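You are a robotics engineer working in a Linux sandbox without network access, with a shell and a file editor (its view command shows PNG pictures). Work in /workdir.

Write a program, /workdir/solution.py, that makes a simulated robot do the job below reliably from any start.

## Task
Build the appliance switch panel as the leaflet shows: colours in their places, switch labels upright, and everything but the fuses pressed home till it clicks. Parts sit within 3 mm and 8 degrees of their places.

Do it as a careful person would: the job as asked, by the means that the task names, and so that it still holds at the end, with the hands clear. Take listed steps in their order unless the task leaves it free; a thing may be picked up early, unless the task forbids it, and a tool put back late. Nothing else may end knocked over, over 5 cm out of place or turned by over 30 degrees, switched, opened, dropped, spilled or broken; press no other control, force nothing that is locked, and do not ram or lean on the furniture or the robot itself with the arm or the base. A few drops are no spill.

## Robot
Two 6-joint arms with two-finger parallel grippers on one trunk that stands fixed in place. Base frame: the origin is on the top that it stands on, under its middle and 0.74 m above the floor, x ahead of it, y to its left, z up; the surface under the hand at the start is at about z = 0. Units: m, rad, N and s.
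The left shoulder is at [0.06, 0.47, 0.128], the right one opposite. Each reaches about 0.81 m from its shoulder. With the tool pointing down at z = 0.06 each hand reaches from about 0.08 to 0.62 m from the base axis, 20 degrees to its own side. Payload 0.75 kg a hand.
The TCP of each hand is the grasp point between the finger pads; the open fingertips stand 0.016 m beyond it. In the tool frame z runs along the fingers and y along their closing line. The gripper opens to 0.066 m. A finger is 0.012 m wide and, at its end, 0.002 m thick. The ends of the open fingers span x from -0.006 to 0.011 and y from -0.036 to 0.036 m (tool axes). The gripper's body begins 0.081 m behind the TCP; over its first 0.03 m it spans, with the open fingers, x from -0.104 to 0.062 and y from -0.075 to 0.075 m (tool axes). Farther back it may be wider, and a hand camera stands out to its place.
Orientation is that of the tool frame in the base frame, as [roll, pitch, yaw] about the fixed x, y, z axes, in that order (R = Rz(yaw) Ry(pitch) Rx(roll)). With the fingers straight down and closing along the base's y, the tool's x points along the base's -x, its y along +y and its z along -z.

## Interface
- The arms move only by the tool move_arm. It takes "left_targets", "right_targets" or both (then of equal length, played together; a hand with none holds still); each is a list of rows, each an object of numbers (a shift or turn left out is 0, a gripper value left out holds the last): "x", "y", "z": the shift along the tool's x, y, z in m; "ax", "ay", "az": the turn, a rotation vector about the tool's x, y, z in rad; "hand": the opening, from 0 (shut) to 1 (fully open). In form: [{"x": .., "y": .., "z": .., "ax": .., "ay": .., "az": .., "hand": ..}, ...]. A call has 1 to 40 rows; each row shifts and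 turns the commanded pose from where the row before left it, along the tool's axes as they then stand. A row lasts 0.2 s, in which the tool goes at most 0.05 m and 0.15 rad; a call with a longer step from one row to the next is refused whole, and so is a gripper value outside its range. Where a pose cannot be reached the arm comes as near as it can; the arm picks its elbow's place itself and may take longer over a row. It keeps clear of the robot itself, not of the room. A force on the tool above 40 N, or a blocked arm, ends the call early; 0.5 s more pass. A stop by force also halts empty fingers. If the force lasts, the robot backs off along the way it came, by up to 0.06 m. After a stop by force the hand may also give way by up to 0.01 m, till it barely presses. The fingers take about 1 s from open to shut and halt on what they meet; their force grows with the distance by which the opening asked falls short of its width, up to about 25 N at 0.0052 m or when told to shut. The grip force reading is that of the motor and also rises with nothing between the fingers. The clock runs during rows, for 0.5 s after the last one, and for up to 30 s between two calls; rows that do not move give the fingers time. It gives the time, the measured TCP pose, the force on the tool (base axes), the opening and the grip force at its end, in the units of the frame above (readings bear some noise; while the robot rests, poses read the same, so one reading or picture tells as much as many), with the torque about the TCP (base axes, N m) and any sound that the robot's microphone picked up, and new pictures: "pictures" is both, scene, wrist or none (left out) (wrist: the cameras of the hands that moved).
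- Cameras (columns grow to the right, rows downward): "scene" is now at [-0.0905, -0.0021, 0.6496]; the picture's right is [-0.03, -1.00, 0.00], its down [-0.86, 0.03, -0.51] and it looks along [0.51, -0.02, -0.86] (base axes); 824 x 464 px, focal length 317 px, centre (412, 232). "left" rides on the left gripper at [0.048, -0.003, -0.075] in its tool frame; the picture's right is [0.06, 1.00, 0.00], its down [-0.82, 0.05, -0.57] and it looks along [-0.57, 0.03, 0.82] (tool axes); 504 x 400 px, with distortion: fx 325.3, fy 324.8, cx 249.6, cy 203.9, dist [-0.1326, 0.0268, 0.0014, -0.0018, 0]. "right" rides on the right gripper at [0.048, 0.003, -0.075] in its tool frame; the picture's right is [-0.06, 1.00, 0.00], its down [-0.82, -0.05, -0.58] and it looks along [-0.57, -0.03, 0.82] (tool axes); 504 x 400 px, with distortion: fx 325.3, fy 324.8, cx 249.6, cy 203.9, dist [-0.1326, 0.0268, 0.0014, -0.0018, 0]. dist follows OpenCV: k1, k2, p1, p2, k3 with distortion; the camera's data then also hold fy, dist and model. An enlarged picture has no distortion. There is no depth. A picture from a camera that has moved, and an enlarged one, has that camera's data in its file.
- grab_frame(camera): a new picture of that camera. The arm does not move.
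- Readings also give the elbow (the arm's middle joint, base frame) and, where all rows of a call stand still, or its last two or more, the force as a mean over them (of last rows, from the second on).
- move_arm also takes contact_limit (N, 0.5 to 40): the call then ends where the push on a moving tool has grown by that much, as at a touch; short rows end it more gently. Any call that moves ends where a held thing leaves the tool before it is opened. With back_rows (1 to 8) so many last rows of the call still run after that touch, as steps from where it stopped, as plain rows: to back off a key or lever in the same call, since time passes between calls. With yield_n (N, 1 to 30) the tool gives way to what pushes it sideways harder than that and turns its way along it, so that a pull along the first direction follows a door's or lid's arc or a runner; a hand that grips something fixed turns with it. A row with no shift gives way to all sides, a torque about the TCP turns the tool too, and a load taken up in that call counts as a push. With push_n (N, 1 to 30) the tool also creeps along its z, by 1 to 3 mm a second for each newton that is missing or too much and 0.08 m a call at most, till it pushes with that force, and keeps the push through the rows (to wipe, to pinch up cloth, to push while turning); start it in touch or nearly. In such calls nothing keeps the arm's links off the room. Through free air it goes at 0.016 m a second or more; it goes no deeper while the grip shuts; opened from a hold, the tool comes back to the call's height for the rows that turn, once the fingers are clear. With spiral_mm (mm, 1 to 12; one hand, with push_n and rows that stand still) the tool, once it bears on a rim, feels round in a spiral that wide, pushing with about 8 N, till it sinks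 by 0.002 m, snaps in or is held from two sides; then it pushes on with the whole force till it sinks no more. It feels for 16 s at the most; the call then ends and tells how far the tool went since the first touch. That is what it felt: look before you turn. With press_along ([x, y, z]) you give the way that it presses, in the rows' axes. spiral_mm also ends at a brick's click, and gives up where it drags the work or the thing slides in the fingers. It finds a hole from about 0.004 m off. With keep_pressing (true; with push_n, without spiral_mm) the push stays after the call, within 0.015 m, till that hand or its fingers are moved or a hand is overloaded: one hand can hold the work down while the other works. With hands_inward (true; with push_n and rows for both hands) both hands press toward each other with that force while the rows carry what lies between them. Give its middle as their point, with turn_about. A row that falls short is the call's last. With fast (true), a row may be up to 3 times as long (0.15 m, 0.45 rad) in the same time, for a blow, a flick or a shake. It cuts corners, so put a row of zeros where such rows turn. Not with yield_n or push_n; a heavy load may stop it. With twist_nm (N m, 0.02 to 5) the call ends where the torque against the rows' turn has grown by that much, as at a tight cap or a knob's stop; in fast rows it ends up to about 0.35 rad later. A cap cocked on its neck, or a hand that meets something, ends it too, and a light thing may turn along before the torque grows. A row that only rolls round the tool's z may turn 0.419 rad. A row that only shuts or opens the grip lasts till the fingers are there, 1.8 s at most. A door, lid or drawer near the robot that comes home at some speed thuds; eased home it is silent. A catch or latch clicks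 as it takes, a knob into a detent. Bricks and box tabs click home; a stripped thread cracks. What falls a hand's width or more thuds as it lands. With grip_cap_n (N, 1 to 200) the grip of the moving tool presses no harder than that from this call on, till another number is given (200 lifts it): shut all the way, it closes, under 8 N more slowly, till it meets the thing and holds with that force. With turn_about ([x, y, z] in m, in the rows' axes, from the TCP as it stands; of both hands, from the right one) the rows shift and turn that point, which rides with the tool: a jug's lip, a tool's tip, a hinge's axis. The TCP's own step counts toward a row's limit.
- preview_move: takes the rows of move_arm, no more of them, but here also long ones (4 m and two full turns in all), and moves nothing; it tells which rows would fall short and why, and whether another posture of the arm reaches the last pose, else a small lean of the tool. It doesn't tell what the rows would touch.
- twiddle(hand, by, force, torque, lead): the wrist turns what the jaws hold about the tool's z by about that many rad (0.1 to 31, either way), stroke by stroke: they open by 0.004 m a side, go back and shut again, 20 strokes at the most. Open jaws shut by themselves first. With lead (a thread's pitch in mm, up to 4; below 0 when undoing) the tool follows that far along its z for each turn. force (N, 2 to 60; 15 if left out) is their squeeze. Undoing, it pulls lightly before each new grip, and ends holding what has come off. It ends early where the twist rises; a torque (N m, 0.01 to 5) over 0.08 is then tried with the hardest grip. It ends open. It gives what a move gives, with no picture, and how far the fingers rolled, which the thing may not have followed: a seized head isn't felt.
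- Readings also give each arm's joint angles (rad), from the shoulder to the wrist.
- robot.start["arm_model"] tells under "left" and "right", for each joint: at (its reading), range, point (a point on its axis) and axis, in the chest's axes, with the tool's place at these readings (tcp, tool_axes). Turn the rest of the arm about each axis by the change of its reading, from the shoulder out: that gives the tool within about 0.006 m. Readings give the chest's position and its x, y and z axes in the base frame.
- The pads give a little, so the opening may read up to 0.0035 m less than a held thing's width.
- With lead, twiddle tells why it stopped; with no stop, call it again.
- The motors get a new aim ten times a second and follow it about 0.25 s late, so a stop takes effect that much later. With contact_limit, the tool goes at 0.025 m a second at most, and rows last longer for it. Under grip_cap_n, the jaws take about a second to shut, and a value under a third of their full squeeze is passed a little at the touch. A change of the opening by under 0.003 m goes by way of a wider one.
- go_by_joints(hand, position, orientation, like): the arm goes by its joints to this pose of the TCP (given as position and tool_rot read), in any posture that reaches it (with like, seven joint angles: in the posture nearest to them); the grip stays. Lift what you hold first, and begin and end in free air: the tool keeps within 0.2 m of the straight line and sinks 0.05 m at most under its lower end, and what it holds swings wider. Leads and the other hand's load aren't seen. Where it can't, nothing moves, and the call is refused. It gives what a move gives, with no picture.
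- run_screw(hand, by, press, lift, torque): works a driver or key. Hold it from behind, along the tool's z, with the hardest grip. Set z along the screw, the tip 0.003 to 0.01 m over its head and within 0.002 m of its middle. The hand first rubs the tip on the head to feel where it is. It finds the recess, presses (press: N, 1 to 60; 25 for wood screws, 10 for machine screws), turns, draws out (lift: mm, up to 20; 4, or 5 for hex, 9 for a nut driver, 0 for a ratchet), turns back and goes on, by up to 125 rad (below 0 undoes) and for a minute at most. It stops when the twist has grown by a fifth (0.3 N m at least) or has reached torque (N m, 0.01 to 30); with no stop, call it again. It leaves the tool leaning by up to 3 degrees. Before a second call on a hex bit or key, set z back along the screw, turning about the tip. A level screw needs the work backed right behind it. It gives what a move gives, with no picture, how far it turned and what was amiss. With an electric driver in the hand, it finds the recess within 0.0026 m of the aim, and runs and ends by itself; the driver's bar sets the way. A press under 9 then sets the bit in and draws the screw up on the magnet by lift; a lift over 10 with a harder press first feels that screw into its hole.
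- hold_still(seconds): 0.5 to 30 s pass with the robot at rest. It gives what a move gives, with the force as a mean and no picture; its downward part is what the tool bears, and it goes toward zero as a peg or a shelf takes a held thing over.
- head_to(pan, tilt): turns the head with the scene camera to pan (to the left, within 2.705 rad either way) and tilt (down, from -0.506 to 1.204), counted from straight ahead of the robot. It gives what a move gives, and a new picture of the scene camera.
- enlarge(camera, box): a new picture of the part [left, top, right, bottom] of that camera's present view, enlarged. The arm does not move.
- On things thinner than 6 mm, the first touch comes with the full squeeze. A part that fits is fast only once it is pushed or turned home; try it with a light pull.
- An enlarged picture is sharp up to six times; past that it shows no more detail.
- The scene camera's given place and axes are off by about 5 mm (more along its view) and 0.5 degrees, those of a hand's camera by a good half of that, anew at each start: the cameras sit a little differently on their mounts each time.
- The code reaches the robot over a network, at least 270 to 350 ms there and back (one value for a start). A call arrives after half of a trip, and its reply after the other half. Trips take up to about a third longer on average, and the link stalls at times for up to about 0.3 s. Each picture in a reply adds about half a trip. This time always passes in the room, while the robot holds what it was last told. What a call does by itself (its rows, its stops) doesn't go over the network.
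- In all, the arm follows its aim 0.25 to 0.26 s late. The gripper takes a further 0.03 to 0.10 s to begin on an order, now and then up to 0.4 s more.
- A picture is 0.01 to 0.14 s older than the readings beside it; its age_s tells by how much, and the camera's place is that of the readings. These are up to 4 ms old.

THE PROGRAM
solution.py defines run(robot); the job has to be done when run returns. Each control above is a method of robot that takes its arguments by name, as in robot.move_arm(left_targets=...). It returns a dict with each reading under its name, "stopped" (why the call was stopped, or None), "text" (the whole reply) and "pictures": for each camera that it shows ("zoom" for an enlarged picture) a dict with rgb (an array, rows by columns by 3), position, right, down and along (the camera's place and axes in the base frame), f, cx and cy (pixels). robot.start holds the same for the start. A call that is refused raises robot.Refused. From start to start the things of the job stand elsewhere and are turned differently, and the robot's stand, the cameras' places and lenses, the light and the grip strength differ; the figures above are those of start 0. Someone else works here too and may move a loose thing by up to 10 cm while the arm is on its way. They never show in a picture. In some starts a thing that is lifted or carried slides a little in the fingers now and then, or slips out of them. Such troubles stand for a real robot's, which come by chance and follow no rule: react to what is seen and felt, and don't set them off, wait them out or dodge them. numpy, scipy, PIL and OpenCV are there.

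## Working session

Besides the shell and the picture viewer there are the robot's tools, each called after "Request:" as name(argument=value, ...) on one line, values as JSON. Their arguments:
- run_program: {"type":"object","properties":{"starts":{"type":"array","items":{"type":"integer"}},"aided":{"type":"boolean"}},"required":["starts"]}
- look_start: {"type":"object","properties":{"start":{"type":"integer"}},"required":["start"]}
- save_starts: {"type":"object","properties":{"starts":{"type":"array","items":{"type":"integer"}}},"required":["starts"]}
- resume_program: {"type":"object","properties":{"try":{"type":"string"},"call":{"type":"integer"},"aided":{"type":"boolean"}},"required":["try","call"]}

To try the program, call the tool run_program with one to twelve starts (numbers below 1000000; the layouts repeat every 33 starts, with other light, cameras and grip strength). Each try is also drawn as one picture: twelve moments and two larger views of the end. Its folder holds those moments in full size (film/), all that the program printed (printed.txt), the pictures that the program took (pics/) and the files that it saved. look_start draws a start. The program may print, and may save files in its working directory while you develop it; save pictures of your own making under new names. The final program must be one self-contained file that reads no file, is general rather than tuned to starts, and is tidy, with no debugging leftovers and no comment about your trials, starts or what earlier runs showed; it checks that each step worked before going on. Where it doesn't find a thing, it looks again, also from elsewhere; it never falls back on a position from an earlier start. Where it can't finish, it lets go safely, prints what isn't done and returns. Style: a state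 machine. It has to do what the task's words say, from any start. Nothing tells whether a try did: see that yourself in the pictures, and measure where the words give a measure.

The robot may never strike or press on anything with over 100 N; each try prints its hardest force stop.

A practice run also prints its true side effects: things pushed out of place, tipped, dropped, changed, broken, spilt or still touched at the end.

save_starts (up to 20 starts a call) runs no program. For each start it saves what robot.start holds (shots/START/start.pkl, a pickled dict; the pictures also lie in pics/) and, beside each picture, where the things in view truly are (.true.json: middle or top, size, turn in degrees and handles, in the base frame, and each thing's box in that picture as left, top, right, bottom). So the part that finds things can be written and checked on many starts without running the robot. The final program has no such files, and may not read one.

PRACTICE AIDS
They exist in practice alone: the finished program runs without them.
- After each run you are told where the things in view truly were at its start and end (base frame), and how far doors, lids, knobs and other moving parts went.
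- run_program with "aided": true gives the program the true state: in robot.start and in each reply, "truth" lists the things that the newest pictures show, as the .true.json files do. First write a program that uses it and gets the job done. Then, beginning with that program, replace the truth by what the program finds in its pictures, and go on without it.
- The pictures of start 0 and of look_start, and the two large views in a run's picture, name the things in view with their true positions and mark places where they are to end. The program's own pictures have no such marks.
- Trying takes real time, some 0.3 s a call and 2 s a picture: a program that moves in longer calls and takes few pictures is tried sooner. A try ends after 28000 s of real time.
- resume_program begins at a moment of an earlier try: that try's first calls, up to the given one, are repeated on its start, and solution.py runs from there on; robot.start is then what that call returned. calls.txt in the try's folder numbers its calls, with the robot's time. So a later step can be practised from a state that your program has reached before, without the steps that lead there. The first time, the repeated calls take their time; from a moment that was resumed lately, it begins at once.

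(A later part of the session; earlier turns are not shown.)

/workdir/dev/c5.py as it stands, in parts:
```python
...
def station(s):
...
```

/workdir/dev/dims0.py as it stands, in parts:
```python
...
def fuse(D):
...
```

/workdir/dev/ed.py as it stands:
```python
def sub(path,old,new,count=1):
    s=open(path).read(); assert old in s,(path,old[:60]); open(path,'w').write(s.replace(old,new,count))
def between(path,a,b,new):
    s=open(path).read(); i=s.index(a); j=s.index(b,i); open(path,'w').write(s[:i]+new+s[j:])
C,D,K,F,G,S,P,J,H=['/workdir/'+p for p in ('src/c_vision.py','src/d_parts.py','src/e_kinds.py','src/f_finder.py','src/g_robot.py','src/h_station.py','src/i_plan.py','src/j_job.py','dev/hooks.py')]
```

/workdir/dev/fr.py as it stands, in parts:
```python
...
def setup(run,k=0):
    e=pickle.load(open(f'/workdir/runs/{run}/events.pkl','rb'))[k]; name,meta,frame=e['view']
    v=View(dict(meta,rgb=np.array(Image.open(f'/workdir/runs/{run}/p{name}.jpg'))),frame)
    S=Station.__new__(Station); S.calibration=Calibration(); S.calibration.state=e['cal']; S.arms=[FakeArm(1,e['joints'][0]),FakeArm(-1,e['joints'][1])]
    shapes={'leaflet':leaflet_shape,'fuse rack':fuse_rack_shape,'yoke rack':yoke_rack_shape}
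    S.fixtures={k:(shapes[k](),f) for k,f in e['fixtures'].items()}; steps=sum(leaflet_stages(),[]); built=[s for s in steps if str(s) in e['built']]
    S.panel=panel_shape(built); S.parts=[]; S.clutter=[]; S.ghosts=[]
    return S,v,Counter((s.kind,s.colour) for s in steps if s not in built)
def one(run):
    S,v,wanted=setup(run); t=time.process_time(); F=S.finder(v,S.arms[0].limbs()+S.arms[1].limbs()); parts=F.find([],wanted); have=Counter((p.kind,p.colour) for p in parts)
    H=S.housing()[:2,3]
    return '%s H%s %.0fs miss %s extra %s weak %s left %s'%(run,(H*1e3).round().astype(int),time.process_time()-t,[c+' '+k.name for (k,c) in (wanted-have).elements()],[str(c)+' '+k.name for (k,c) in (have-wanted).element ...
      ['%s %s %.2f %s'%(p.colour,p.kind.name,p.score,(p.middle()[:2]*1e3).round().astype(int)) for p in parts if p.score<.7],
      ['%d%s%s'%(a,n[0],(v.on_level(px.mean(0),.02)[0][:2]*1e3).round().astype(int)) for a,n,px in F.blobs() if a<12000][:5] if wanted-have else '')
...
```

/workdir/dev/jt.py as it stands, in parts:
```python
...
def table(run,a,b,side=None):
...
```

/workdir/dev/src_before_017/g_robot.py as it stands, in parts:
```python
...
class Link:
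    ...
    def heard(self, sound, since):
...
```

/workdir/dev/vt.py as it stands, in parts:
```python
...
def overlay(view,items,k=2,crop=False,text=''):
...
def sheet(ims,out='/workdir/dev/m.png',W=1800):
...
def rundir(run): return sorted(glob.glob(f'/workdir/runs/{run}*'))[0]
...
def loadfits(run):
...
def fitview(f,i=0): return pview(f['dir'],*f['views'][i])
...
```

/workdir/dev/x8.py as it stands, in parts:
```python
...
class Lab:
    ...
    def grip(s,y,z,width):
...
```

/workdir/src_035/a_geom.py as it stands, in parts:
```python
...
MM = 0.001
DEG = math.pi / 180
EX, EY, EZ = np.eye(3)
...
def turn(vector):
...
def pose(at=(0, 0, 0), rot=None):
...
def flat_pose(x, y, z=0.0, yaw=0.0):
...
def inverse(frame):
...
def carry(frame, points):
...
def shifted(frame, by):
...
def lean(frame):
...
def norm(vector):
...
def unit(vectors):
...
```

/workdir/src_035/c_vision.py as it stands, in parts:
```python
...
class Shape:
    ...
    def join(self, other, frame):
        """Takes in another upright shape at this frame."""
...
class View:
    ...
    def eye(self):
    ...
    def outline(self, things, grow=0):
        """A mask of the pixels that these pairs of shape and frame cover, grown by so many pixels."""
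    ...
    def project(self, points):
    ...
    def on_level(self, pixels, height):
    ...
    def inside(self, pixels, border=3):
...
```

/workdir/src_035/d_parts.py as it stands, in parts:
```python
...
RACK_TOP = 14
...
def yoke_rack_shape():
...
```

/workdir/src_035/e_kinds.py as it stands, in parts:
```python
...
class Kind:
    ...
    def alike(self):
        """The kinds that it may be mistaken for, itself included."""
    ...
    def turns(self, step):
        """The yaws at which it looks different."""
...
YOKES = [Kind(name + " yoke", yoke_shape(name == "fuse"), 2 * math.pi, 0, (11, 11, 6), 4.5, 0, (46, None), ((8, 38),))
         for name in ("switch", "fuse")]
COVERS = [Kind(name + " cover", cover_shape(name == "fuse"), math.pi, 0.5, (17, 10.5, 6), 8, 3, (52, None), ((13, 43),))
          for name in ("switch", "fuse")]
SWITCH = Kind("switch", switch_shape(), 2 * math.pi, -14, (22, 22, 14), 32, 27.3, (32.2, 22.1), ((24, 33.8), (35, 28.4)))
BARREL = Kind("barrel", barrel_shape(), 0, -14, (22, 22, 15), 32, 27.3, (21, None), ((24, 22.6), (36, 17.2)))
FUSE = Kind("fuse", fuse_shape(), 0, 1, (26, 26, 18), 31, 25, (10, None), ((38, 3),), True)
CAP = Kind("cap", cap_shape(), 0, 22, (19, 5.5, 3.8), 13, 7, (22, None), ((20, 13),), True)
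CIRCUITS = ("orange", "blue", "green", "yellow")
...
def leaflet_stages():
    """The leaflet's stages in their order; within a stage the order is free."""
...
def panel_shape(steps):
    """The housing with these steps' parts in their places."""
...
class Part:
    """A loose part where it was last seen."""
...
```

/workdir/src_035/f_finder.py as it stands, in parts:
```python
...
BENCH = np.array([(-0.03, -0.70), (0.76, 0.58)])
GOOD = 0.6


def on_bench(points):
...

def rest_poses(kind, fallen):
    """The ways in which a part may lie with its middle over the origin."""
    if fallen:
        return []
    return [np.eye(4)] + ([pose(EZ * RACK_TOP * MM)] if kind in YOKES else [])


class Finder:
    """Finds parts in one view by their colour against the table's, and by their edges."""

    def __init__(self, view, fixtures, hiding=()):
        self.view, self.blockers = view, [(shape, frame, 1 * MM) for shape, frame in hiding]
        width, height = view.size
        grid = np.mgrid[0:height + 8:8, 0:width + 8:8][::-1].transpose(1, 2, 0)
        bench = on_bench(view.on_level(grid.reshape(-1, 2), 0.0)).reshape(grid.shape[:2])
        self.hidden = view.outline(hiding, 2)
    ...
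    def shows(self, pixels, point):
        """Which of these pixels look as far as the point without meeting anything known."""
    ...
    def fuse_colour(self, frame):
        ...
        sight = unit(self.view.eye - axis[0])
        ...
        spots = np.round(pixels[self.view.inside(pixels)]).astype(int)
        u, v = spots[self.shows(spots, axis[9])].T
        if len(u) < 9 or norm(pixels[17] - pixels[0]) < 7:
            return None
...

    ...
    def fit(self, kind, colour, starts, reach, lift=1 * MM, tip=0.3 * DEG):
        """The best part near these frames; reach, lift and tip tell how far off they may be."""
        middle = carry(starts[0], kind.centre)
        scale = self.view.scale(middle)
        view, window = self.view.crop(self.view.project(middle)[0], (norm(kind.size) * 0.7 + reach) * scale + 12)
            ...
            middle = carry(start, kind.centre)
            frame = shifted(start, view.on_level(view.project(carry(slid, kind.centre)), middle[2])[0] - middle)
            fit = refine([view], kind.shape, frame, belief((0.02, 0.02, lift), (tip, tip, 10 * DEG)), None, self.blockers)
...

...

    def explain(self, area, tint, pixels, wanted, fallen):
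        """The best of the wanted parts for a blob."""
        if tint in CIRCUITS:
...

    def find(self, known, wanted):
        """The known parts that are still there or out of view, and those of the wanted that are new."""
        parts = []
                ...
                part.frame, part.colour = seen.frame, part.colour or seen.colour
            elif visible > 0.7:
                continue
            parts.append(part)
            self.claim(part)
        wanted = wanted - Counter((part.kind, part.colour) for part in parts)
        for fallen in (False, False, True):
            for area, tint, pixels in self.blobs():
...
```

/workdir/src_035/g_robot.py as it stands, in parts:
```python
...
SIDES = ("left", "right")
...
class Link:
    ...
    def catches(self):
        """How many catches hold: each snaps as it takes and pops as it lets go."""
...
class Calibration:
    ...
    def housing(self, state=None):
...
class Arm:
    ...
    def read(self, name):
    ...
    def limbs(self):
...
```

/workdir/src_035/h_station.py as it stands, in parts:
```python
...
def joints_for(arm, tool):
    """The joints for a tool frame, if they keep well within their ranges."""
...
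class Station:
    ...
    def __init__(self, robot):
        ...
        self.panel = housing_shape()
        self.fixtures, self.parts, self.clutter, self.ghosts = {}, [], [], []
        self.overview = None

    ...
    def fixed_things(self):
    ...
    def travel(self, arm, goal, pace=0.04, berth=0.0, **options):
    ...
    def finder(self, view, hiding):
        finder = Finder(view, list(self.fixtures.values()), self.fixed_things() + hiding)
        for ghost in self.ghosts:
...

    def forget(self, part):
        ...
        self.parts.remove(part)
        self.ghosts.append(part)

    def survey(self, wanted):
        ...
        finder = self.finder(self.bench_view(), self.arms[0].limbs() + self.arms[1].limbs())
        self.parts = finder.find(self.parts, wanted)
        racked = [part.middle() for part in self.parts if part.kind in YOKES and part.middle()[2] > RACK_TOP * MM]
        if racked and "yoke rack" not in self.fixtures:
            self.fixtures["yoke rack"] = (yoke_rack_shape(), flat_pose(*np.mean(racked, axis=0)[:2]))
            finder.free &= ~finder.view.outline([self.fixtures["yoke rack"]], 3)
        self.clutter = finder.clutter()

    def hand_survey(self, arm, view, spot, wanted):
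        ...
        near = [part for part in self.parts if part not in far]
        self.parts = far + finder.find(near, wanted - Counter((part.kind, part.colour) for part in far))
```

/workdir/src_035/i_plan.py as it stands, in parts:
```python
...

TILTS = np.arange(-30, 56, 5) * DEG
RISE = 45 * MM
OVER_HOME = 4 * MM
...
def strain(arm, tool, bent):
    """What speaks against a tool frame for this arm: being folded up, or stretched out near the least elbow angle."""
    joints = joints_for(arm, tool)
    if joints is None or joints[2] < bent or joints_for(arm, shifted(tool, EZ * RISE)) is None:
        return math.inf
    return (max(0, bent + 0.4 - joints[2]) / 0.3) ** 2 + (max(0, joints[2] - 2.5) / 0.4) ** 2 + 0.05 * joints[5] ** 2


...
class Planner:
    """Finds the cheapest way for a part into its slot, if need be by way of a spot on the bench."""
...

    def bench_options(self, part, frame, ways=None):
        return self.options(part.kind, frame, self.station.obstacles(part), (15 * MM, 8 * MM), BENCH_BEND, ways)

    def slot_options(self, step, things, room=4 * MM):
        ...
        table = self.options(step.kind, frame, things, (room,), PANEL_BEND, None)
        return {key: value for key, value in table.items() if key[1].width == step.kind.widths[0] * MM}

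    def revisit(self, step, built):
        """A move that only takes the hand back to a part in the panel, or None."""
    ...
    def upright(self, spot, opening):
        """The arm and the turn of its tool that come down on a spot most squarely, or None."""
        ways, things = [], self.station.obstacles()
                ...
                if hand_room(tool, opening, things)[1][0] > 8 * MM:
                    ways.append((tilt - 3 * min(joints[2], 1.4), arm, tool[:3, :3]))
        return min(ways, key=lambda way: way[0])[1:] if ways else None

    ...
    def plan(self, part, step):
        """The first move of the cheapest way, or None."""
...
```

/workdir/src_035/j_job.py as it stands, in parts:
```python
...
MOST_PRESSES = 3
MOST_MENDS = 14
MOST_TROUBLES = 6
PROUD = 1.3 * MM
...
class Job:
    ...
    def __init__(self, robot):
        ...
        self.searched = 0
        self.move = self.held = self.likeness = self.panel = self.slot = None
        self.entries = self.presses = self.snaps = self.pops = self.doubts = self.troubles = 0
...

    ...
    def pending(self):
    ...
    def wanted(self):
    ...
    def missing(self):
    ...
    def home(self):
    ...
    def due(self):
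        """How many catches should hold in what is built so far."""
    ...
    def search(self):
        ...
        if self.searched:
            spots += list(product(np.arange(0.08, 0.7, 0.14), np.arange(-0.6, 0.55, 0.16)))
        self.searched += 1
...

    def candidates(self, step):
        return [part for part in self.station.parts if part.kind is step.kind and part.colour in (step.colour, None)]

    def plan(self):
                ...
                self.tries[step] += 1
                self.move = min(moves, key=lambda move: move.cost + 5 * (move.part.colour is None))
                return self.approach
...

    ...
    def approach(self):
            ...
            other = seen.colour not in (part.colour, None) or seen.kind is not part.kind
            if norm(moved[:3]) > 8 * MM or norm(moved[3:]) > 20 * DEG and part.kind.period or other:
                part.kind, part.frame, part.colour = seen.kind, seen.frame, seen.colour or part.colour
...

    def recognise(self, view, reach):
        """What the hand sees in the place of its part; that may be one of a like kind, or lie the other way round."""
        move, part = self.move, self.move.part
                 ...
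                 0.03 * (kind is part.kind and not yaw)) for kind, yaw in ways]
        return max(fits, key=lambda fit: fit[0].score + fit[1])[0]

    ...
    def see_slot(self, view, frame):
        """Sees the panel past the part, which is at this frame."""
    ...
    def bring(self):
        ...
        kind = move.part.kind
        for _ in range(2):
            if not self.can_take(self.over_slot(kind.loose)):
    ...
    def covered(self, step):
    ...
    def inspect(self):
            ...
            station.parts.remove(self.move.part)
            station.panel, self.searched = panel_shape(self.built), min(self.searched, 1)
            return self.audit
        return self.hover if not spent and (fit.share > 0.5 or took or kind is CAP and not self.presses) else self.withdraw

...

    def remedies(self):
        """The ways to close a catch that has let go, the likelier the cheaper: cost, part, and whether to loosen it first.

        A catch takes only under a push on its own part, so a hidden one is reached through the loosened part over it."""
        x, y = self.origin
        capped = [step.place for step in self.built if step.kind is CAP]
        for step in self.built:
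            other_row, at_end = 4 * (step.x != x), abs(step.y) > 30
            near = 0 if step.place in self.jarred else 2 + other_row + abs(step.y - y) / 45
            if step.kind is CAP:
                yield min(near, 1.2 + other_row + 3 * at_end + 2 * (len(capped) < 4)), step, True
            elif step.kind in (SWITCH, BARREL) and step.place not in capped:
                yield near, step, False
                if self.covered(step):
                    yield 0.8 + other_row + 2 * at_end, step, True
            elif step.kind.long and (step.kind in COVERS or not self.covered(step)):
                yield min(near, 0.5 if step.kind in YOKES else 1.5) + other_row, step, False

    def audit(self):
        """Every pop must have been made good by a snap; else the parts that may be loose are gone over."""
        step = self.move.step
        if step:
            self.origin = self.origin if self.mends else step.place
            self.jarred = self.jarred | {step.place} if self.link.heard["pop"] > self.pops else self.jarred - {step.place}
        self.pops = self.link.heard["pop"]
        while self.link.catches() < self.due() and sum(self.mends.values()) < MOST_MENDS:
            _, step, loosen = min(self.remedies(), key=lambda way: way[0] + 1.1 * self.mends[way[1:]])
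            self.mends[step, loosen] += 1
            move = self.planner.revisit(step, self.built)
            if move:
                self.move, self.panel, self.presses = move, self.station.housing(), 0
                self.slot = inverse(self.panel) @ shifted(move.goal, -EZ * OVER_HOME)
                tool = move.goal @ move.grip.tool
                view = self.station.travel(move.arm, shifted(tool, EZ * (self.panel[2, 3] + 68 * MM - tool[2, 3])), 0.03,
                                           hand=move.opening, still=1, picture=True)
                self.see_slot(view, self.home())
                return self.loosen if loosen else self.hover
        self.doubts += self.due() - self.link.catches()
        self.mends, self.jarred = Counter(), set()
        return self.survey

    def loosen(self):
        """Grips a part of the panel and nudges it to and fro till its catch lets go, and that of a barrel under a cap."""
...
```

```bash
cd /workdir; for k in 71 73 81 84 100 101 107 108 111 113 116 118; do echo "== $k: $(awk '/plan > approach/{p=$7" "$8; sub(/ ->/,"",p)} /  held /{s=$0; sub(/^[^ ]+ +held /,"",s); gsub(/ +/," ",s); printf "%s %s %s | ",$1,p,s} /approach > (withdraw|plan)|grasp > withdraw|> put_aside|insert > align|inspect > withdraw|EXC|stopped in/{printf "%s <%s %s %s %s> | ",$1,p,$2,$3,$4}' runs/035_start$k/log.txt | cut -c1-1500)"; done
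```

```text
== 71: [126] <switch !! stopped in> | [126] switch False [0. 0. 0. 0. 0. 0.] | 
== 73: [307] <barrel approach > plan> | [432] switch cover True 0.16 0.31 0.66 [ -3. 0.1 0. -0.3 -16.2 0.3] | [544] fuse True 0.84 0.91 [ 0.1 -0.4 0.1 0.6 0.3 -0.1] | 
== 81: [283] barrel True 0.81 0.88 [-0.7 -0.1 0. 0.1 -1.4 -0.4] | [350] <barrel grasp > withdraw> | [412] barrel True 0.67 0.84 [-1.4 -0.1 0.4 0.1 -2.6 -0.2] | [858] <cap approach > plan> | 
== 84: [122] <switch grasp > withdraw> | [218] switch True 0.42 0.89 [-0.3 0.1 2.2 0. -0.9 -0.3] | [287] <barrel approach > withdraw> | [491] <fuse cover !! stopped in> | [491] <fuse cover grasp > withdraw> | [510] fuse cover True 0.15 0.26 0.66 [ -3.4 -0. 0.2 -0.2 -16.7 0.3] | [891] <cap approach > plan> | 
== 100: [120] <switch approach > withdraw> | [356] <barrel approach > plan> | [395] <barrel approach > plan> | [396] <barrel approach > plan> | [397] <barrel approach > plan> | 
== 101: [158] <switch grasp > withdraw> | [278] <barrel approach > withdraw> | [442] switch cover True 0.06 0.77 [ 1.8 0. 4.9 -0. -0. 0.1] | 
== 107: [345] <barrel grasp > withdraw> | [633] <fuse approach > plan> | 
== 108: [326] <barrel !! stopped in> | [396] <barrel !! stopped in> | [782] <cap approach > plan> | 
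== 111: [579] fuse True 0.81 0.89 [-0.2 0.4 0.2 -0.5 -0.3 0.2] | [619] <cap approach > withdraw> | 
== 113: [152] <switch approach > withdraw> | [355] barrel True 0.65 0.88 [-1.1 0.2 0.8 -0.3 -2.8 0.1] | [408] <barrel !! stopped in> | [428] switch cover True 0.16 0.74 [ 0.5 -0. 5.7 0.5 0. 0.3] | [625] <cap grasp > withdraw> | 
== 116: [161] switch True 0.35 0.78 [ 0.5 0.3 2.3 -0.6 -0.1 0.2] | [274] barrel True 0.59 0.82 [-1.9 0.1 0.5 -0.2 -3.3 -0.2] | [303] <barrel grasp > withdraw> | [363] barrel True 0.50 0.79 [-2.6 -0.2 0.3 0.2 -5.6 -0.2] | [516] fuse True 0.47 0.90 [ 0.6 0. 1.1 -0.2 -0.1 -0.4] | [579] fuse True 0.80 0.90 [-0.3 0.4 0.2 -0.5 -0.3 -0. ] | [676] cap True 0.72 0.85 [-0.6 0.1 0.6 -0.1 -1.4 0. ] | [821] cap True 0.24 0.79 [ 0.9 0. 0.7 -0.2 -0.7 0.1] | 
== 118: [42] <switch yoke grasp > withdraw> | [137] <switch grasp > withdraw> | [157] switch True 0.43 0.86 [ 0.7 0.1 1.8 -0.1 0.1 -0.1] | 
```

```bash
cd /workdir; f(){ awk -F'[][]' -v a=$2 -v b=$3 '$2>=a && $2<=b' runs/035_start$1/log.txt | sed -E 's/ +/ /g' | cut -c1-210 | head -${4:-14}; echo; }; f 84 484 492; f 108 323 328 8;  f 108 394 397 6; f 113 405 409 8; f 100 393 399 16; f 84 117 122 9; f 101 152 158 9;  f 118 36 42 12
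```

```text
[484] survey > plan 9 parts, missing [], clutter [[684.0, -546.0]] 
[484] plan > approach == white fuse cover -> white fuse cover | right tilt -15 yaw 21>-90 open 66 cost 1.3 at [ 221. -392. 2.] elb 2.48 1.12 
[486] fit switch cover white 0.39 [-3. 0.9 -0.7 0.2 -0. -0.1]
[486] fit fuse cover white 0.79 [-2.9 1. -0.8 0.2 -0. -0.1]
[487] fit switch cover white 0.36 [-0.1 -0.3 0.1 0.1 0.1 -0. ]
[487] fit fuse cover white 0.72 [-0.1 -0.3 0.1 0.1 0.1 -0. ]
[487] approach > grasp 
[490] learn 0.91 0.91 [-0.1 -0.1 0.1 0.1 0. 0.1] 345
[491] !! stopped in row 6 (right hand): the held thing left the tool; the commanded pose is now the measured one
[491] grasp > withdraw opening 0.0 

[324] !! heard: snap
[324] ramp 1.4,-0.7,3.0/0,0 1.5,-1.1,2.7/-2,0 1.1,-0.8,2.8/-4,-0 1.0,-1.0,1.2/-2,1 0.8,-0.8,0.8/-2,3 -0.5,0.3,-2.7/-2,6*snap
[324] ## push barrel 15 l tilt 24 elb 1.18 owed 1 steps 4 S1P0 push 3.0
[326] !! stopped in row 4 (left hand): the held thing left the tool; the commanded pose is now the measured one
[327] press > inspect 

[394] !! heard: snap
[394] ramp 1.1,-1.3,5.0/3,0 1.1,-1.3,4.9/4,1 0.5,-1.4,4.4/3,1 -0.2,-1.0,1.8/2,1 -1.1,-0.9,1.0/-2,1 -2.1,0.7,-1.7/-1,2*snap
[394] ## push barrel -45 l tilt 34 elb 1.04 owed 1 steps 4 S1P0 push 3.0
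[396] !! stopped in row 3 (left hand): the held thing left the tool; the commanded pose is now the measured one
[397] press > inspect 

[406] !! heard: snap
[406] ramp -2.9,1.4,2.5/-1,-0 -2.7,1.4,2.4/2,0 -3.6,1.3,2.1/-1,-0 -4.2,1.4,1.3/-1,1 -4.3,1.2,0.4/2,3 -5.0,0.8,-0.2/-3,3 -5.9,-0.2,-2.9/-3,3*snap
[406] ## push barrel -45 l tilt 23 elb 1.17 owed 1 steps 5 S1P0 push 3.0
[408] !! stopped in row 4 (left hand): the held thing left the tool; the commanded pose is now the measured one
[409] press > inspect 

[394] survey > plan 11 parts, missing [], clutter [[686.0, -622.0]] 
[394] plan > approach == green barrel -> green barrel for place 3 | left tilt 35 yaw 165>-75 open 36 cost 3.0 at [109. 332. -2.] elb 2.49 0.95 
[395] !! left hand would fall short: row 22 (row 22: the arm would meet the robot's body; short by 0.005 m and 0.0 rad; no clear posture reaches the last pose from here; it does with the tool turned by [0.209, 
[395] approach > plan 
[395] plan > approach == green barrel -> green barrel for place 3 | left tilt 45 yaw -165>-90 open 36 cost 4.1 at [109. 332. -2.] elb 2.58 1.08 
[396] !! left hand would fall short: row 29, 30 (row 29: the arm would meet the robot's body; short by 0.022 m and 0.0 rad; no clear posture reaches the last pose from here; it does with the tool turned by [0.3
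[396] approach > plan 
[396] plan > approach == green barrel -> bench [0.1 0.1] | left tilt -5 yaw -30>-75 open 36 cost 3.4 at [109. 332. -2.] elb 2.67 1.65 
[397] !! left hand would fall short: row 26 (row 26: the arm would meet the robot's body; short by 0.008 m and 0.0 rad; no clear posture reaches the last pose from here; it does with the tool turned by [0.14, 0
[397] approach > plan 
[397] plan > approach == green barrel -> bench [0.1 0.1] | left tilt -5 yaw -105>-75 open 36 cost 3.5 at [109. 332. -2.] elb 2.66 1.65 
[399] fit barrel green 0.70 [-1.4 -2.2 1. -0.3 0.2 -0.6]

[117] creep [ 2.2 -0.4 0. ] > [ 4.7 -1. -1.6] F [2. 0. 2.]
[118] creep [-2.5 0.6 1.9] > [-2.6 0.8 -1.4] F [ 7. -0. -0.]
[119] creep [ 0.1 -0.2 3.4] > [-0.2 -0. 0.7] F [ 6. 0. -1.]
[120] creep [ 0.3 -0.2 2.7] > [-0.8 -0. -0.5] F [ 5. -0. -2.]
[122] grasp > withdraw opening 36.9 

[152] fit switch blue 0.74 [-2. -1.7 0.9 -0.7 0.4 0. ]
[152] fit switch blue 0.60 [-2. -1.7 0.8 -0.6 0.4 -0.1]
[153] fit switch blue 0.74 [-0.1 0.2 0. -0.2 0.2 0.2]
[153] fit switch blue 0.59 [-0.2 0.2 0.2 -0.3 0.4 0. ]
[153] approach > grasp 
[155] creep [ 0.2 -0. 2.7] > [-0.8 0.9 0.2] F [-1. 0. -3.]
[156] creep [ 1. -1. 2.5] > [ 0.5 -0.3 0.8] F [ 2. -2. -0.]
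[158] grasp > withdraw opening 36.7 

[36] survey > search 20 parts, missing [('fuse', 'brown')], clutter [[685.0, -625.0]] (15s)
[37] fit switch orange 0.76 [ 0.6 0.3 -0.6 0.1 -0.1 -0.6]
[38] fit fuse brown 0.80 [ 0.1 -0.2 -0.2 0. -0. 0. ]
[38] fit fuse red 0.82 [ 0.3 0. -0.1 0. -0. -0. ]
[38] search > plan 20 parts, missing [], clutter [[685.0, -625.0]] 
[38] plan > approach == grey switch yoke -> grey switch yoke | right tilt 25 yaw 90>90 open 61 cost 1.7 at [288. 134. 14.] elb 0.88 1.92 
[40] fit switch yoke grey 0.88 [ 0.6 0.5 1.7 0.2 0. -0.1]
[40] fit switch yoke grey 0.75 [ 0.6 0.5 1.7 0.1 -0. -0.1]
[40] fit fuse yoke grey 0.59 [ 0.6 0.4 1.7 0.2 0.1 -0.1]
[40] fit fuse yoke grey 0.50 [ 0.6 -0.7 1.8 0.6 0.1 -0.2]
[41] fit switch yoke grey 0.85 [-0. 0.2 0.2 0.2 0. 0.1]
[41] fit switch yoke grey 0.73 [-0.1 -0. 0.4 0. -0.2 -0.1]
```

```bash
cd /workdir; for d in runs/014* runs/016* runs/017* runs/019* runs/029* runs/031* runs/034* runs/035*; do [ -f $d/log.txt ] && grep -A1 "held thing left" $d/log.txt | grep -E "grasp >|held False|bring >|set_down >|align >" | sed "s|^|$d |" | cut -c1-120; done; echo; for d in runs/034* runs/035*; do echo -n "$d:$(grep -c 'grasp > withdraw' $d/log.txt) "; done; echo; grep -h "grasp > withdraw" runs/034*/log.txt runs/035*/log.txt | awk '{print $NF}' | paste -sd' '
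```

```text
runs/017_start9 [75]   held False  [0. 0. 0. 0. 0. 0.]
runs/031_start38 [312]   held False  [0. 0. 0. 0. 0. 0.]
runs/035_start71 [126]   held False  [0. 0. 0. 0. 0. 0.]
runs/035_start84 [491] grasp > withdraw opening 0.0 

runs/034_start66:0 runs/034_start69:0 runs/034_start70:0 runs/034_start71:0 runs/034_start72:0 runs/034_start73:0 runs/034_start76:1 runs/034_start77:1 runs/034_start79:1 runs/034_start81:0 runs/034_start82:1 runs/034_start84:1 runs/035_start100:0 runs/035_start101:1 runs/035_start107:1 runs/035_start108:0 runs/035_start111:0 runs/035_start113:1 runs/035_start116:1 runs/035_start118:2 runs/035_start71:0 runs/035_start73:0 runs/035_start81:1 runs/035_start84:2 
61.2 47.0 66.0 61.1 36.9 36.7 25.0 36.6 24.6 60.5 36.7 0.0 36.9 0.0
```

```bash
cd /workdir; grep -ho "heard: [a-z, ]*" runs/03*/log.txt runs/017*/log.txt | sed 's/ *$//' | sort | uniq -c | sort -rn | head -20 | paste -sd'|'; cat > dev/fc.py <<'EOF'
exec(open('/workdir/dev/fr.py').read().split("if __name__")[0])
import re
def one2(run):
    F=loadfits(run); log=open(rundir(run)+'/log.txt').read(); out=[]; ns={}
    for m in re.finditer(r'\[(\d+)\] plan > approach == (\w+) fuse -> (\w+) fuse.*?\n((?:.*\n)*?)\[(\d+)\] approach >',log):
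        for n in range(int(m[1])+1,int(m[5])+1): ns[n]=m[3]
    E=pickle.load(open(rundir(run)+'/events.pkl','rb')); S=None
    for f in F:
        if f['fn']=='fit' and f['n'] in ns and f['share']>.35 and ns[f['n']]!='red':
            S=S or setup(run,max(i for i,e in enumerate(E) if e['n']<f['n']))[0]
            v=fitview(f); Fi=S.finder(v,[b[:2] for b in f['k']['blockers']]); frame=f['frame']
            axis=carry(frame,np.outer(np.linspace(10,27,18)*MM,EZ)); sight=unit(v.eye-axis[0]); facing=unit(sight-frame[:3,2]*(sight@frame[:3,2])); side=np.cross(frame[:3,2],facing)
            px=v.project(np.vstack([axis+(4.5*facing+k*side)*MM for k in (-2,0,2)])); u,w=np.round(px[v.inside(px)]).astype(int).T
            d=Fi.light[w,u]<=np.percentile(Fi.light[w,u],60); out.append((math.acos(sight@frame[:3,2])/DEG,ns[f['n']],float(np.median(Fi.chroma[w,u,0][d]))))
    return out
if __name__=='__main__':
    R=sum(mp.Pool(2,maxtasksperchild=1).map(one2,[p.split('/')[3] for p in glob.glob('/workdir/runs/03[45]*/fits.pkl')]),[])
    for c in ('black','brown'): print(c,' '.join('%.0f:%.2f'%(a,r) for a,k,r in sorted(R) if k==c))
EOF
time python3 dev/fc.py
```

```text
    836 heard: snap|    228 heard: pop|     45 heard: snap, snap|     37 heard: snap, pop|     37 heard: pop, pop|     21 heard: pop, snap|      3 heard: snap, pop, pop|      3 heard: pop, snap, snap|      2 heard: snap, pop, snap|      2 heard: pop, snap, pop|      2 heard: pop, pop, snap|      1 heard: pop, pop, pop
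black 9:0.02 12:0.01 18:-0.01 18:-0.00 19:-0.04 19:-0.02 19:-0.06 20:-0.03 20:-0.04 20:0.03 20:-0.01 20:-0.02 21:-0.04 21:-0.02 21:-0.05 22:-0.02 22:0.02 22:-0.06 22:-0.05 23:-0.03 23:-0.04 24:-0.09 25:-0.04 25:-0.02 25:-0.04 26:-0.10 27:-0.02 29:-0.03 30:-0.02 31:-0.05 31:-0.06 31:-0.03 31:-0.04 32:-0.05 33:-0.03 33:-0.02 33:-0.03 34:-0.04 35:-0.01 35:-0.04 41:-0.02 43:-0.03
brown 12:0.06 17:0.17 17:0.15 18:0.17 18:0.16 18:0.16 18:0.15 19:0.16 19:0.16 19:0.15 19:0.17 19:0.15 19:0.15 19:0.15 19:0.16 20:0.12 20:0.13 20:0.19 20:0.16 20:0.19 20:0.15 21:0.14 21:0.19 21:0.18 21:0.15 22:0.17 22:0.15 22:0.18 22:0.16 22:0.14 22:0.17 22:0.18 22:0.14 22:0.18 22:0.17 22:0.18 22:0.18 22:0.16 23:0.18 23:0.17 23:0.18 23:0.16 23:0.18 23:0.15 23:0.14 24:0.19 24:0.19 24:0.14 25:0.17 25:0.16 26:0.19 26:0.19 26:0.16 26:0.18 26:0.17 26:0.15 27:0.16 28:0.19 28:0.15 29:0.18 29:0.16 29:0.18 30:0.17 31:0.17 32:0.19 33:0.20 35:0.18 36:0.20 36:0.21 36:0.18 37:0.21 37:0.21 37:0.19 37:0.20 37:0.19 37:0.19 38:0.21 40:0.21 40:0.20
real	0m5.489s
user	0m8.047s
sys	0m1.157s
```

```bash
cd /workdir; python3 - <<'EOF'
exec(open('/workdir/dev/ed.py').read())
# ---- finder
between(F,'def rest_poses','class Finder','''def lying(kind, side):
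    """The pose in which a part rests on this side of it, with its middle over the origin."""
    rots = [turn(np.cross(EZ, side) * angle) for angle in np.arange(75, 105.1, 0.5) * DEG]
    lows = [((kind.corners - kind.centre) @ rot[2]).min() for rot in rots]
    rot = rots[np.argmax(lows)]
    return pose(-rot @ kind.centre - EZ * max(lows), rot)


def rest_poses(kind, upset):
    """The ways in which a part may rest; one that has been upset may lean on something, or lie on a side."""
    poses = [np.eye(4)] + [pose(EZ * RACK_TOP * MM)] * (kind in YOKES)
    if upset:
        poses.append(pose(EZ * 2 * MM, turn(EY * 1.1 * ASKEW)))
        poses += [lying(kind, side) for side in (() if kind.long else (EX, EY) if kind.period else (EX,))]
    return poses


''')
sub(F,'GOOD = 0.6\n','GOOD = 0.6\nASKEW = 3 * DEG\n')
sub(F,'''        u, v = spots[self.shows(spots, axis[9])].T
        if len(u) < 9 or norm(pixels[17] - pixels[0]) < 7:''','''        u, v = spots[self.shows(spots, axis[9])].T
        if len(u) < 9 or norm(pixels[17] - pixels[0]) < 7 or sight @ facing < math.sin(16 * DEG):''')
sub(F,'''        middle = carry(starts[0], kind.centre)
        scale =''','''        if lean(starts[0]) > ASKEW:
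            lift, tip = 4 * MM, 6 * DEG
        middle = carry(starts[0], kind.centre)
        scale =''')
sub(F,'''            frame = shifted(start, view.on_level''','''            frame = shifted(start, view.on_level''')
between(F,'    def explain(','    def find(','''    def anyhow(self, kind, colour, pixels, reach, upset):
        """The best part that rests, in whatever way, where these pixels show it."""
        parts = []
        for rest in rest_poses(kind, upset):
            spots = self.view.on_level(pixels, carry(rest, kind.centre)[2])
            x, y, _ = spots.mean(0)
            yaws = kind.turns(5 * DEG if kind.long else 15 * DEG) if lean(rest) < 1 else np.arange(0, 360, 10) * DEG
            starts = [flat_pose(x, y, 0, yaw) @ rest for yaw in yaws]
            parts.append(self.fit(kind, colour, starts, reach + np.ptp(spots, axis=0).max() / 4))
        return max(parts, key=lambda part: part.score - 0.05 * (lean(part.frame) > ASKEW))

    def explain(self, area, tint, pixels, wanted, upset):
        """The best of the wanted parts for a blob."""
        if tint in CIRCUITS:
            options = [(SWITCH, tint), (BARREL, tint)] if area > 150 else []
        else:
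            options = [(FUSE, None)] if area < 1200 else []
            options += [(CAP, "black")] if 100 < area < 3000 and tint == "plain" else []
            options += [(kind, "grey" if kind in YOKES else "white") for kind in YOKES + COVERS
                        if 1500 < area < 25000 and tint == "plain"]
        parts = [self.anyhow(kind, colour, pixels, (16 if kind is FUSE else 6) * MM, kind in upset) for kind, colour in options
                 if any(count > 0 and k in kind.alike() and colour in (c, None) for (k, c), count in wanted.items())]
        return max(parts, key=lambda part: part.score, default=None)

''')
sub(F,'''    def find(self, known, wanted):
        """The known parts that are still there or out of view, and those of the wanted that are new."""''','''    def find(self, known, wanted, upset):
        """The known parts that are still there or out of view, and those of the wanted that are new.

        The kind of a part that is gone from its place joins those that may have been upset."""''')
sub(F,'''            elif visible > 0.7:
                continue''','''            elif visible > 0.7:
                upset.add(part.kind)
                continue''')
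sub(F,'        for fallen in (False, False, True):','        for _ in range(2):')
sub(F,'wanted, fallen)\n','wanted, upset)\n')
# ---- station
sub(S,'self.fixtures, self.parts, self.clutter, self.ghosts = {}, [], [], []','self.fixtures, self.parts, self.clutter, self.ghosts, self.upset = {}, [], [], [], set()')
sub(S,'''        finder = Finder(view, list(self.fixtures.values()), self.fixed_things() + hiding)''','''        bare = [thing for name, thing in self.fixtures.items() if name == "leaflet" or not self.upset]
        finder = Finder(view, bare, self.fixed_things() + hiding)''')
sub(S,'''        self.ghosts.append(part)''','''        self.ghosts.append(part)
        self.upset.add(part.kind)''')
sub(S,'''        self.parts = finder.find(self.parts, wanted)
        racked = [part.middle() for part in self.parts if part.kind in YOKES and part.middle()[2] > RACK_TOP * MM]
        if racked and "yoke rack" not in self.fixtures:
            self.fixtures["yoke rack"] = (yoke_rack_shape(), flat_pose(*np.mean(racked, axis=0)[:2]))
            finder.free &= ~finder.view.outline([self.fixtures["yoke rack"]], 3)
''','''        self.parts = finder.find(self.parts, wanted, self.upset)
        racked = [part.middle() for part in self.parts if part.kind in YOKES and part.middle()[2] > RACK_TOP * MM]
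        if racked and "yoke rack" not in self.fixtures:
            self.fixtures["yoke rack"] = (yoke_rack_shape(), flat_pose(*np.mean(racked, axis=0)[:2]))
        finder.free &= ~finder.view.outline(self.fixtures.values(), 3)
''')
sub(S,'''wanted - Counter((part.kind, part.colour) for part in far))''','''wanted - Counter((part.kind, part.colour) for part in far), self.upset)''')
# ---- planner
sub(P,'TILTS = np.arange(-30, 56, 5) * DEG','TILTS = np.arange(-55, 56, 5) * DEG')
sub(P,'''    """What speaks against a tool frame for this arm: being folded up, or stretched out near the least elbow angle."""
    joints = joints_for(arm, tool)
    if joints is None or''','''    """What speaks against a tool frame: an arm folded up or stretched near its least bend, a hand that lies flat or awry."""
    joints = joints_for(arm, tool) if tool[2, 2] < -0.5 and abs(tool[2, 1]) < 0.4 else None
    if joints is None or''')
sub(P,'''    return (max(0, bent + 0.4 - joints[2]) / 0.3) ** 2 + (max(0, joints[2] - 2.5) / 0.4) ** 2 + 0.05 * joints[5] ** 2''','''    return (max(0, bent + 0.4 - joints[2]) / 0.3) ** 2 + (max(0, joints[2] - 2.5) / 0.4) ** 2 + 0.05 * joints[5] ** 2 + (
        max(0, tool[2, 2] + 0.77) / 0.12) ** 2 + (tool[2, 1] / 0.15) ** 2''')
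sub(P,'''    def bench_options(self, part, frame, ways=None):
''','''    def bench_options(self, part, frame, ways=None):
        frame = shifted(frame, -EZ * min(carry(frame, part.kind.corners)[:, 2].min(), 0))
''')
sub(P,'''        return {key: value for key, value in table.items() if key[1].width == step.kind.widths[0] * MM}''','''        return {(arm, grip): (cost + 3 * max(0, grip.cost - 1.6), *rest) for (arm, grip), (cost, *rest) in table.items()
                if grip.width == step.kind.widths[0] * MM}''')
sub(P,'''ways.append((tilt - 3 * min(joints[2], 1.4), arm, tool[:3, :3]))''','''ways.append((tilt - 60 * min(joints[2], 1.12) - 3 * min(joints[2], 1.4), arm, tool[:3, :3]))''')
sub(P,'''"""The arm and the turn of its tool that come down on a spot most squarely, or None."""''','''"""The arm and the turn of its tool that come down on a spot most squarely with the elbow well bent, or None."""''')
# ---- job
sub(J,'''        return [part for part in self.station.parts if part.kind is step.kind and part.colour in (step.colour, None)]''','''        """The parts that may be this step's; a fuse of a colour that nothing asks for has been misread."""
        return [part for part in self.station.parts if part.kind is step.kind
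                and (part.colour == step.colour or part.kind is FUSE and not self.wanted()[FUSE, part.colour])]''')
sub(J,'move.cost + 5 * (move.part.colour is None))','move.cost + 9 * (move.part.colour != step.colour))')
sub(J,'''            spots += list(product(''','''            station.upset.update(kind for kind, _ in self.missing())
            spots += list(product(''')
sub(J,'norm(moved[3:]) > 20 * DEG and part.kind.period or other','norm(moved[3:]) > 20 * DEG or other')
sub(J,'''        """What the hand sees in the place of its part; that may be one of a like kind, or lie the other way round."""''','''        """What the hand sees in the place of its part; that may be one of a like kind, be turned round or have fallen."""''')
sub(J,'''        return max(fits, key=lambda fit: fit[0].score + fit[1])[0]''','''        seen = max(fits, key=lambda fit: fit[0].score + fit[1])[0]
        if seen.score < GOOD or lean(move.frame) > ASKEW:
            other = finder.anyhow(part.kind, part.colour, view.project(carry(move.frame, part.kind.centre)), 25 * MM, True)
            seen = other if other.score > max(seen.score + 0.05, GOOD) else seen
        return seen''')
between(J,'    def remedies(self):','    def loosen(self):','''    def remedies(self):
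        """The ways to close a catch that has let go, the likelier the cheaper: cost, part, and whether to loosen it first.

        A catch takes only under a push on its own part, so a hidden one is reached through the loosened part over it."""
        x, y = self.origin
        capped = [step.place for step in self.built if step.kind is CAP]
        for step in self.built:
            other_row, at_end = 4 * (step.x != x), abs(step.y) > 30
            near = 0 if step.place in self.jarred else 2 + other_row + abs(step.y - y) / 45
            if step.kind is CAP:
                yield min(near, 1.2 + other_row + 3 * at_end + 2 * (len(capped) < 4)), step, True
            elif step.kind in (SWITCH, BARREL) and step.place not in capped:
                yield near + 1.5 * bool(near and self.covered(step)), step, False
                if step.kind is SWITCH and self.covered(step):
                    yield 1.6 + other_row + 2 * at_end, step, True
            elif step.kind.long and (step.kind in COVERS or not self.covered(step)):
                yield min(near, 0.5 if step.kind in YOKES else 1.1) + other_row, step, False

    def audit(self):
        """Every pop must have been made good by a snap; else the parts that may be loose are gone over.

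        What can't be made good now is tried again, more widely, when the last part is in."""
        step, popped = self.move.step, self.link.heard["pop"] > self.pops
        if step:
            self.origin = self.origin if self.mends else step.place
            self.jarred = self.jarred | {step.place} if popped else self.jarred - {step.place}
        if self.remedy and popped:
            self.mends[self.remedy] -= 1.0
        self.pops, self.remedy = self.link.heard["pop"], None
        self.doubts, bound = (self.doubts, 4.0) if self.pending() else (0, 7.0)
        while self.link.catches() < self.due():
            cost, step, loosen = min(((cost + self.mends[step, loosen], step, loosen) for cost, step, loosen in self.remedies()),
                                     key=lambda way: way[0])
            if cost > bound:
                break
            self.mends[step, loosen] += 1.5
            move = self.planner.revisit(step, self.built)
            if move:
                self.move, self.remedy, self.panel, self.presses = move, (step, loosen), self.station.housing(), 0
                self.slot = inverse(self.panel) @ shifted(move.goal, -EZ * OVER_HOME)
                tool = move.goal @ move.grip.tool
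                view = self.station.travel(move.arm, shifted(tool, EZ * (self.panel[2, 3] + 68 * MM - tool[2, 3])), 0.03,
                                           hand=move.opening, still=1, picture=True)
                self.see_slot(view, self.home())
                return self.loosen if loosen else self.hover
        self.doubts += self.due() - self.link.catches()
        self.mends, self.jarred = Counter(), set()
        return self.survey

''')
sub(J,'MOST_MENDS = 14\n','')
sub(J,'self.move = self.held = self.likeness = self.panel = self.slot = None','self.move = self.held = self.likeness = self.panel = self.slot = self.remedy = None')
sub(J,'''            station.panel, self.searched = panel_shape(self.built), min(self.searched, 1)
''','''            station.panel, self.searched = panel_shape(self.built), min(self.searched, 1)
            station.upset &= {kind for kind, _ in self.missing()}
''')
sub('/workdir/dev/fr.py','S.ghosts=[]','S.ghosts=[]; S.upset=set()')
sub('/workdir/dev/fr.py','F.find([],wanted)','F.find([],wanted,set())')
EOF
cat > dev/ly.py <<'EOF'
exec(open('/workdir/dev/fr.py').read().split("if __name__")[0])
for k in (SWITCH,BARREL,FUSE,CAP): print(k.name,[(round(lean(r)/DEG,1),(carry(r,k.centre)*1e3).round(1).tolist()) for r in rest_poses(k,True)])
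run='035_start71'; S,v,wanted=setup(run,3); e=pickle.load(open(f'/workdir/runs/{run}/events.pkl','rb'))[3]
KINDS={k.name:k for k in YOKES+COVERS+[SWITCH,BARREL,FUSE,CAP]}
known=[Part(KINDS[n],c,f) for n,c,f in e['known']]
for a,s in zip(S.arms,SIDES): a.side=s
for rep in range(2):
    t=time.process_time(); F=S.finder(v,S.arms[0].limbs()+S.arms[1].limbs()); S.parts=F.find(known,wanted,S.upset); print(time.process_time()-t,[k.name for k in S.upset])
    new=[p for p in S.parts if p not in known]
    for p in new: print(p.kind.name,p.colour,p.score,p.middle(),lean(p.frame)/DEG,p.frame[:3,:3].round(2).tolist())
sheet([overlay(v,[(p.kind.shape,p.frame)],5,True) for p in new])
Pl=Planner(S); steps=sum(leaflet_stages(),[])
def show(part,step):
    t=time.process_time(); m=Pl.plan(part,step)
    if not m: return 'none'
    T=m.frame@m.grip.tool; G=m.goal@m.grip.tool
    return '%s %s %.0f>%.0f c%.1f %.0fs'%(m.arm.side[0],'slot' if m.step else 'bench',math.acos(-T[2,2])/DEG*np.sign(T[2,0]),math.acos(-G[2,2])/DEG*np.sign(G[2,0]),m.cost,time.process_time()-t)
print(show(new[0],steps[2]))
for kind,step,r in ((SWITCH,steps[2],2),(SWITCH,steps[2],3),(BARREL,steps[6],2),(FUSE,steps[12],2),(CAP,steps[-1],2)):
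    out=[]
    for yaw in (0,90,180,270):
        part=Part(kind,step.colour,flat_pose(.42,-.3,0,yaw*DEG)@rest_poses(kind,True)[r]); S.parts=[part]; out.append(show(part,step))
    print(kind.name,out)
EOF
time python3 dev/ly.py
```

```text
switch [(0.0, [0.0, 0.0, 19.7]), (3.3, [1.1, 0.0, 21.7]), (82.5, [0.0, 0.0, 18.5]), (83.5, [0.0, 0.0, 12.2])]
barrel [(0.0, [0.0, 0.0, 20.5]), (3.3, [1.2, 0.0, 22.5]), (79.5, [0.0, 0.0, 12.4])]
fuse [(0.0, [0.0, 0.0, 19.0]), (3.3, [1.1, 0.0, 21.0]), (90.0, [0.0, 0.0, 5.0])]
cap [(0.0, [0.0, 0.0, 10.0]), (3.3, [0.6, 0.0, 12.0]), (90.0, [0.0, 0.0, 11.0])]
4.4886808689999995 ['switch']
4.199224560999999 ['switch']Traceback (most recent call last):
  File "/workdir/dev/ly.py", line 11, in <module>
    sheet([overlay(v,[(p.kind.shape,p.frame)],5,True) for p in new])
    ~~~~~^^^^^^^^^^^^^^^^^^^^^^^^^^^^^^^^^^^^^^^^^^^^^^^^^^^^^^^^^^^
  File "<string>", line 32, in sheet
ValueError: max() iterable argument is empty

real	0m9.332s
user	0m8.938s
sys	0m0.469s
```

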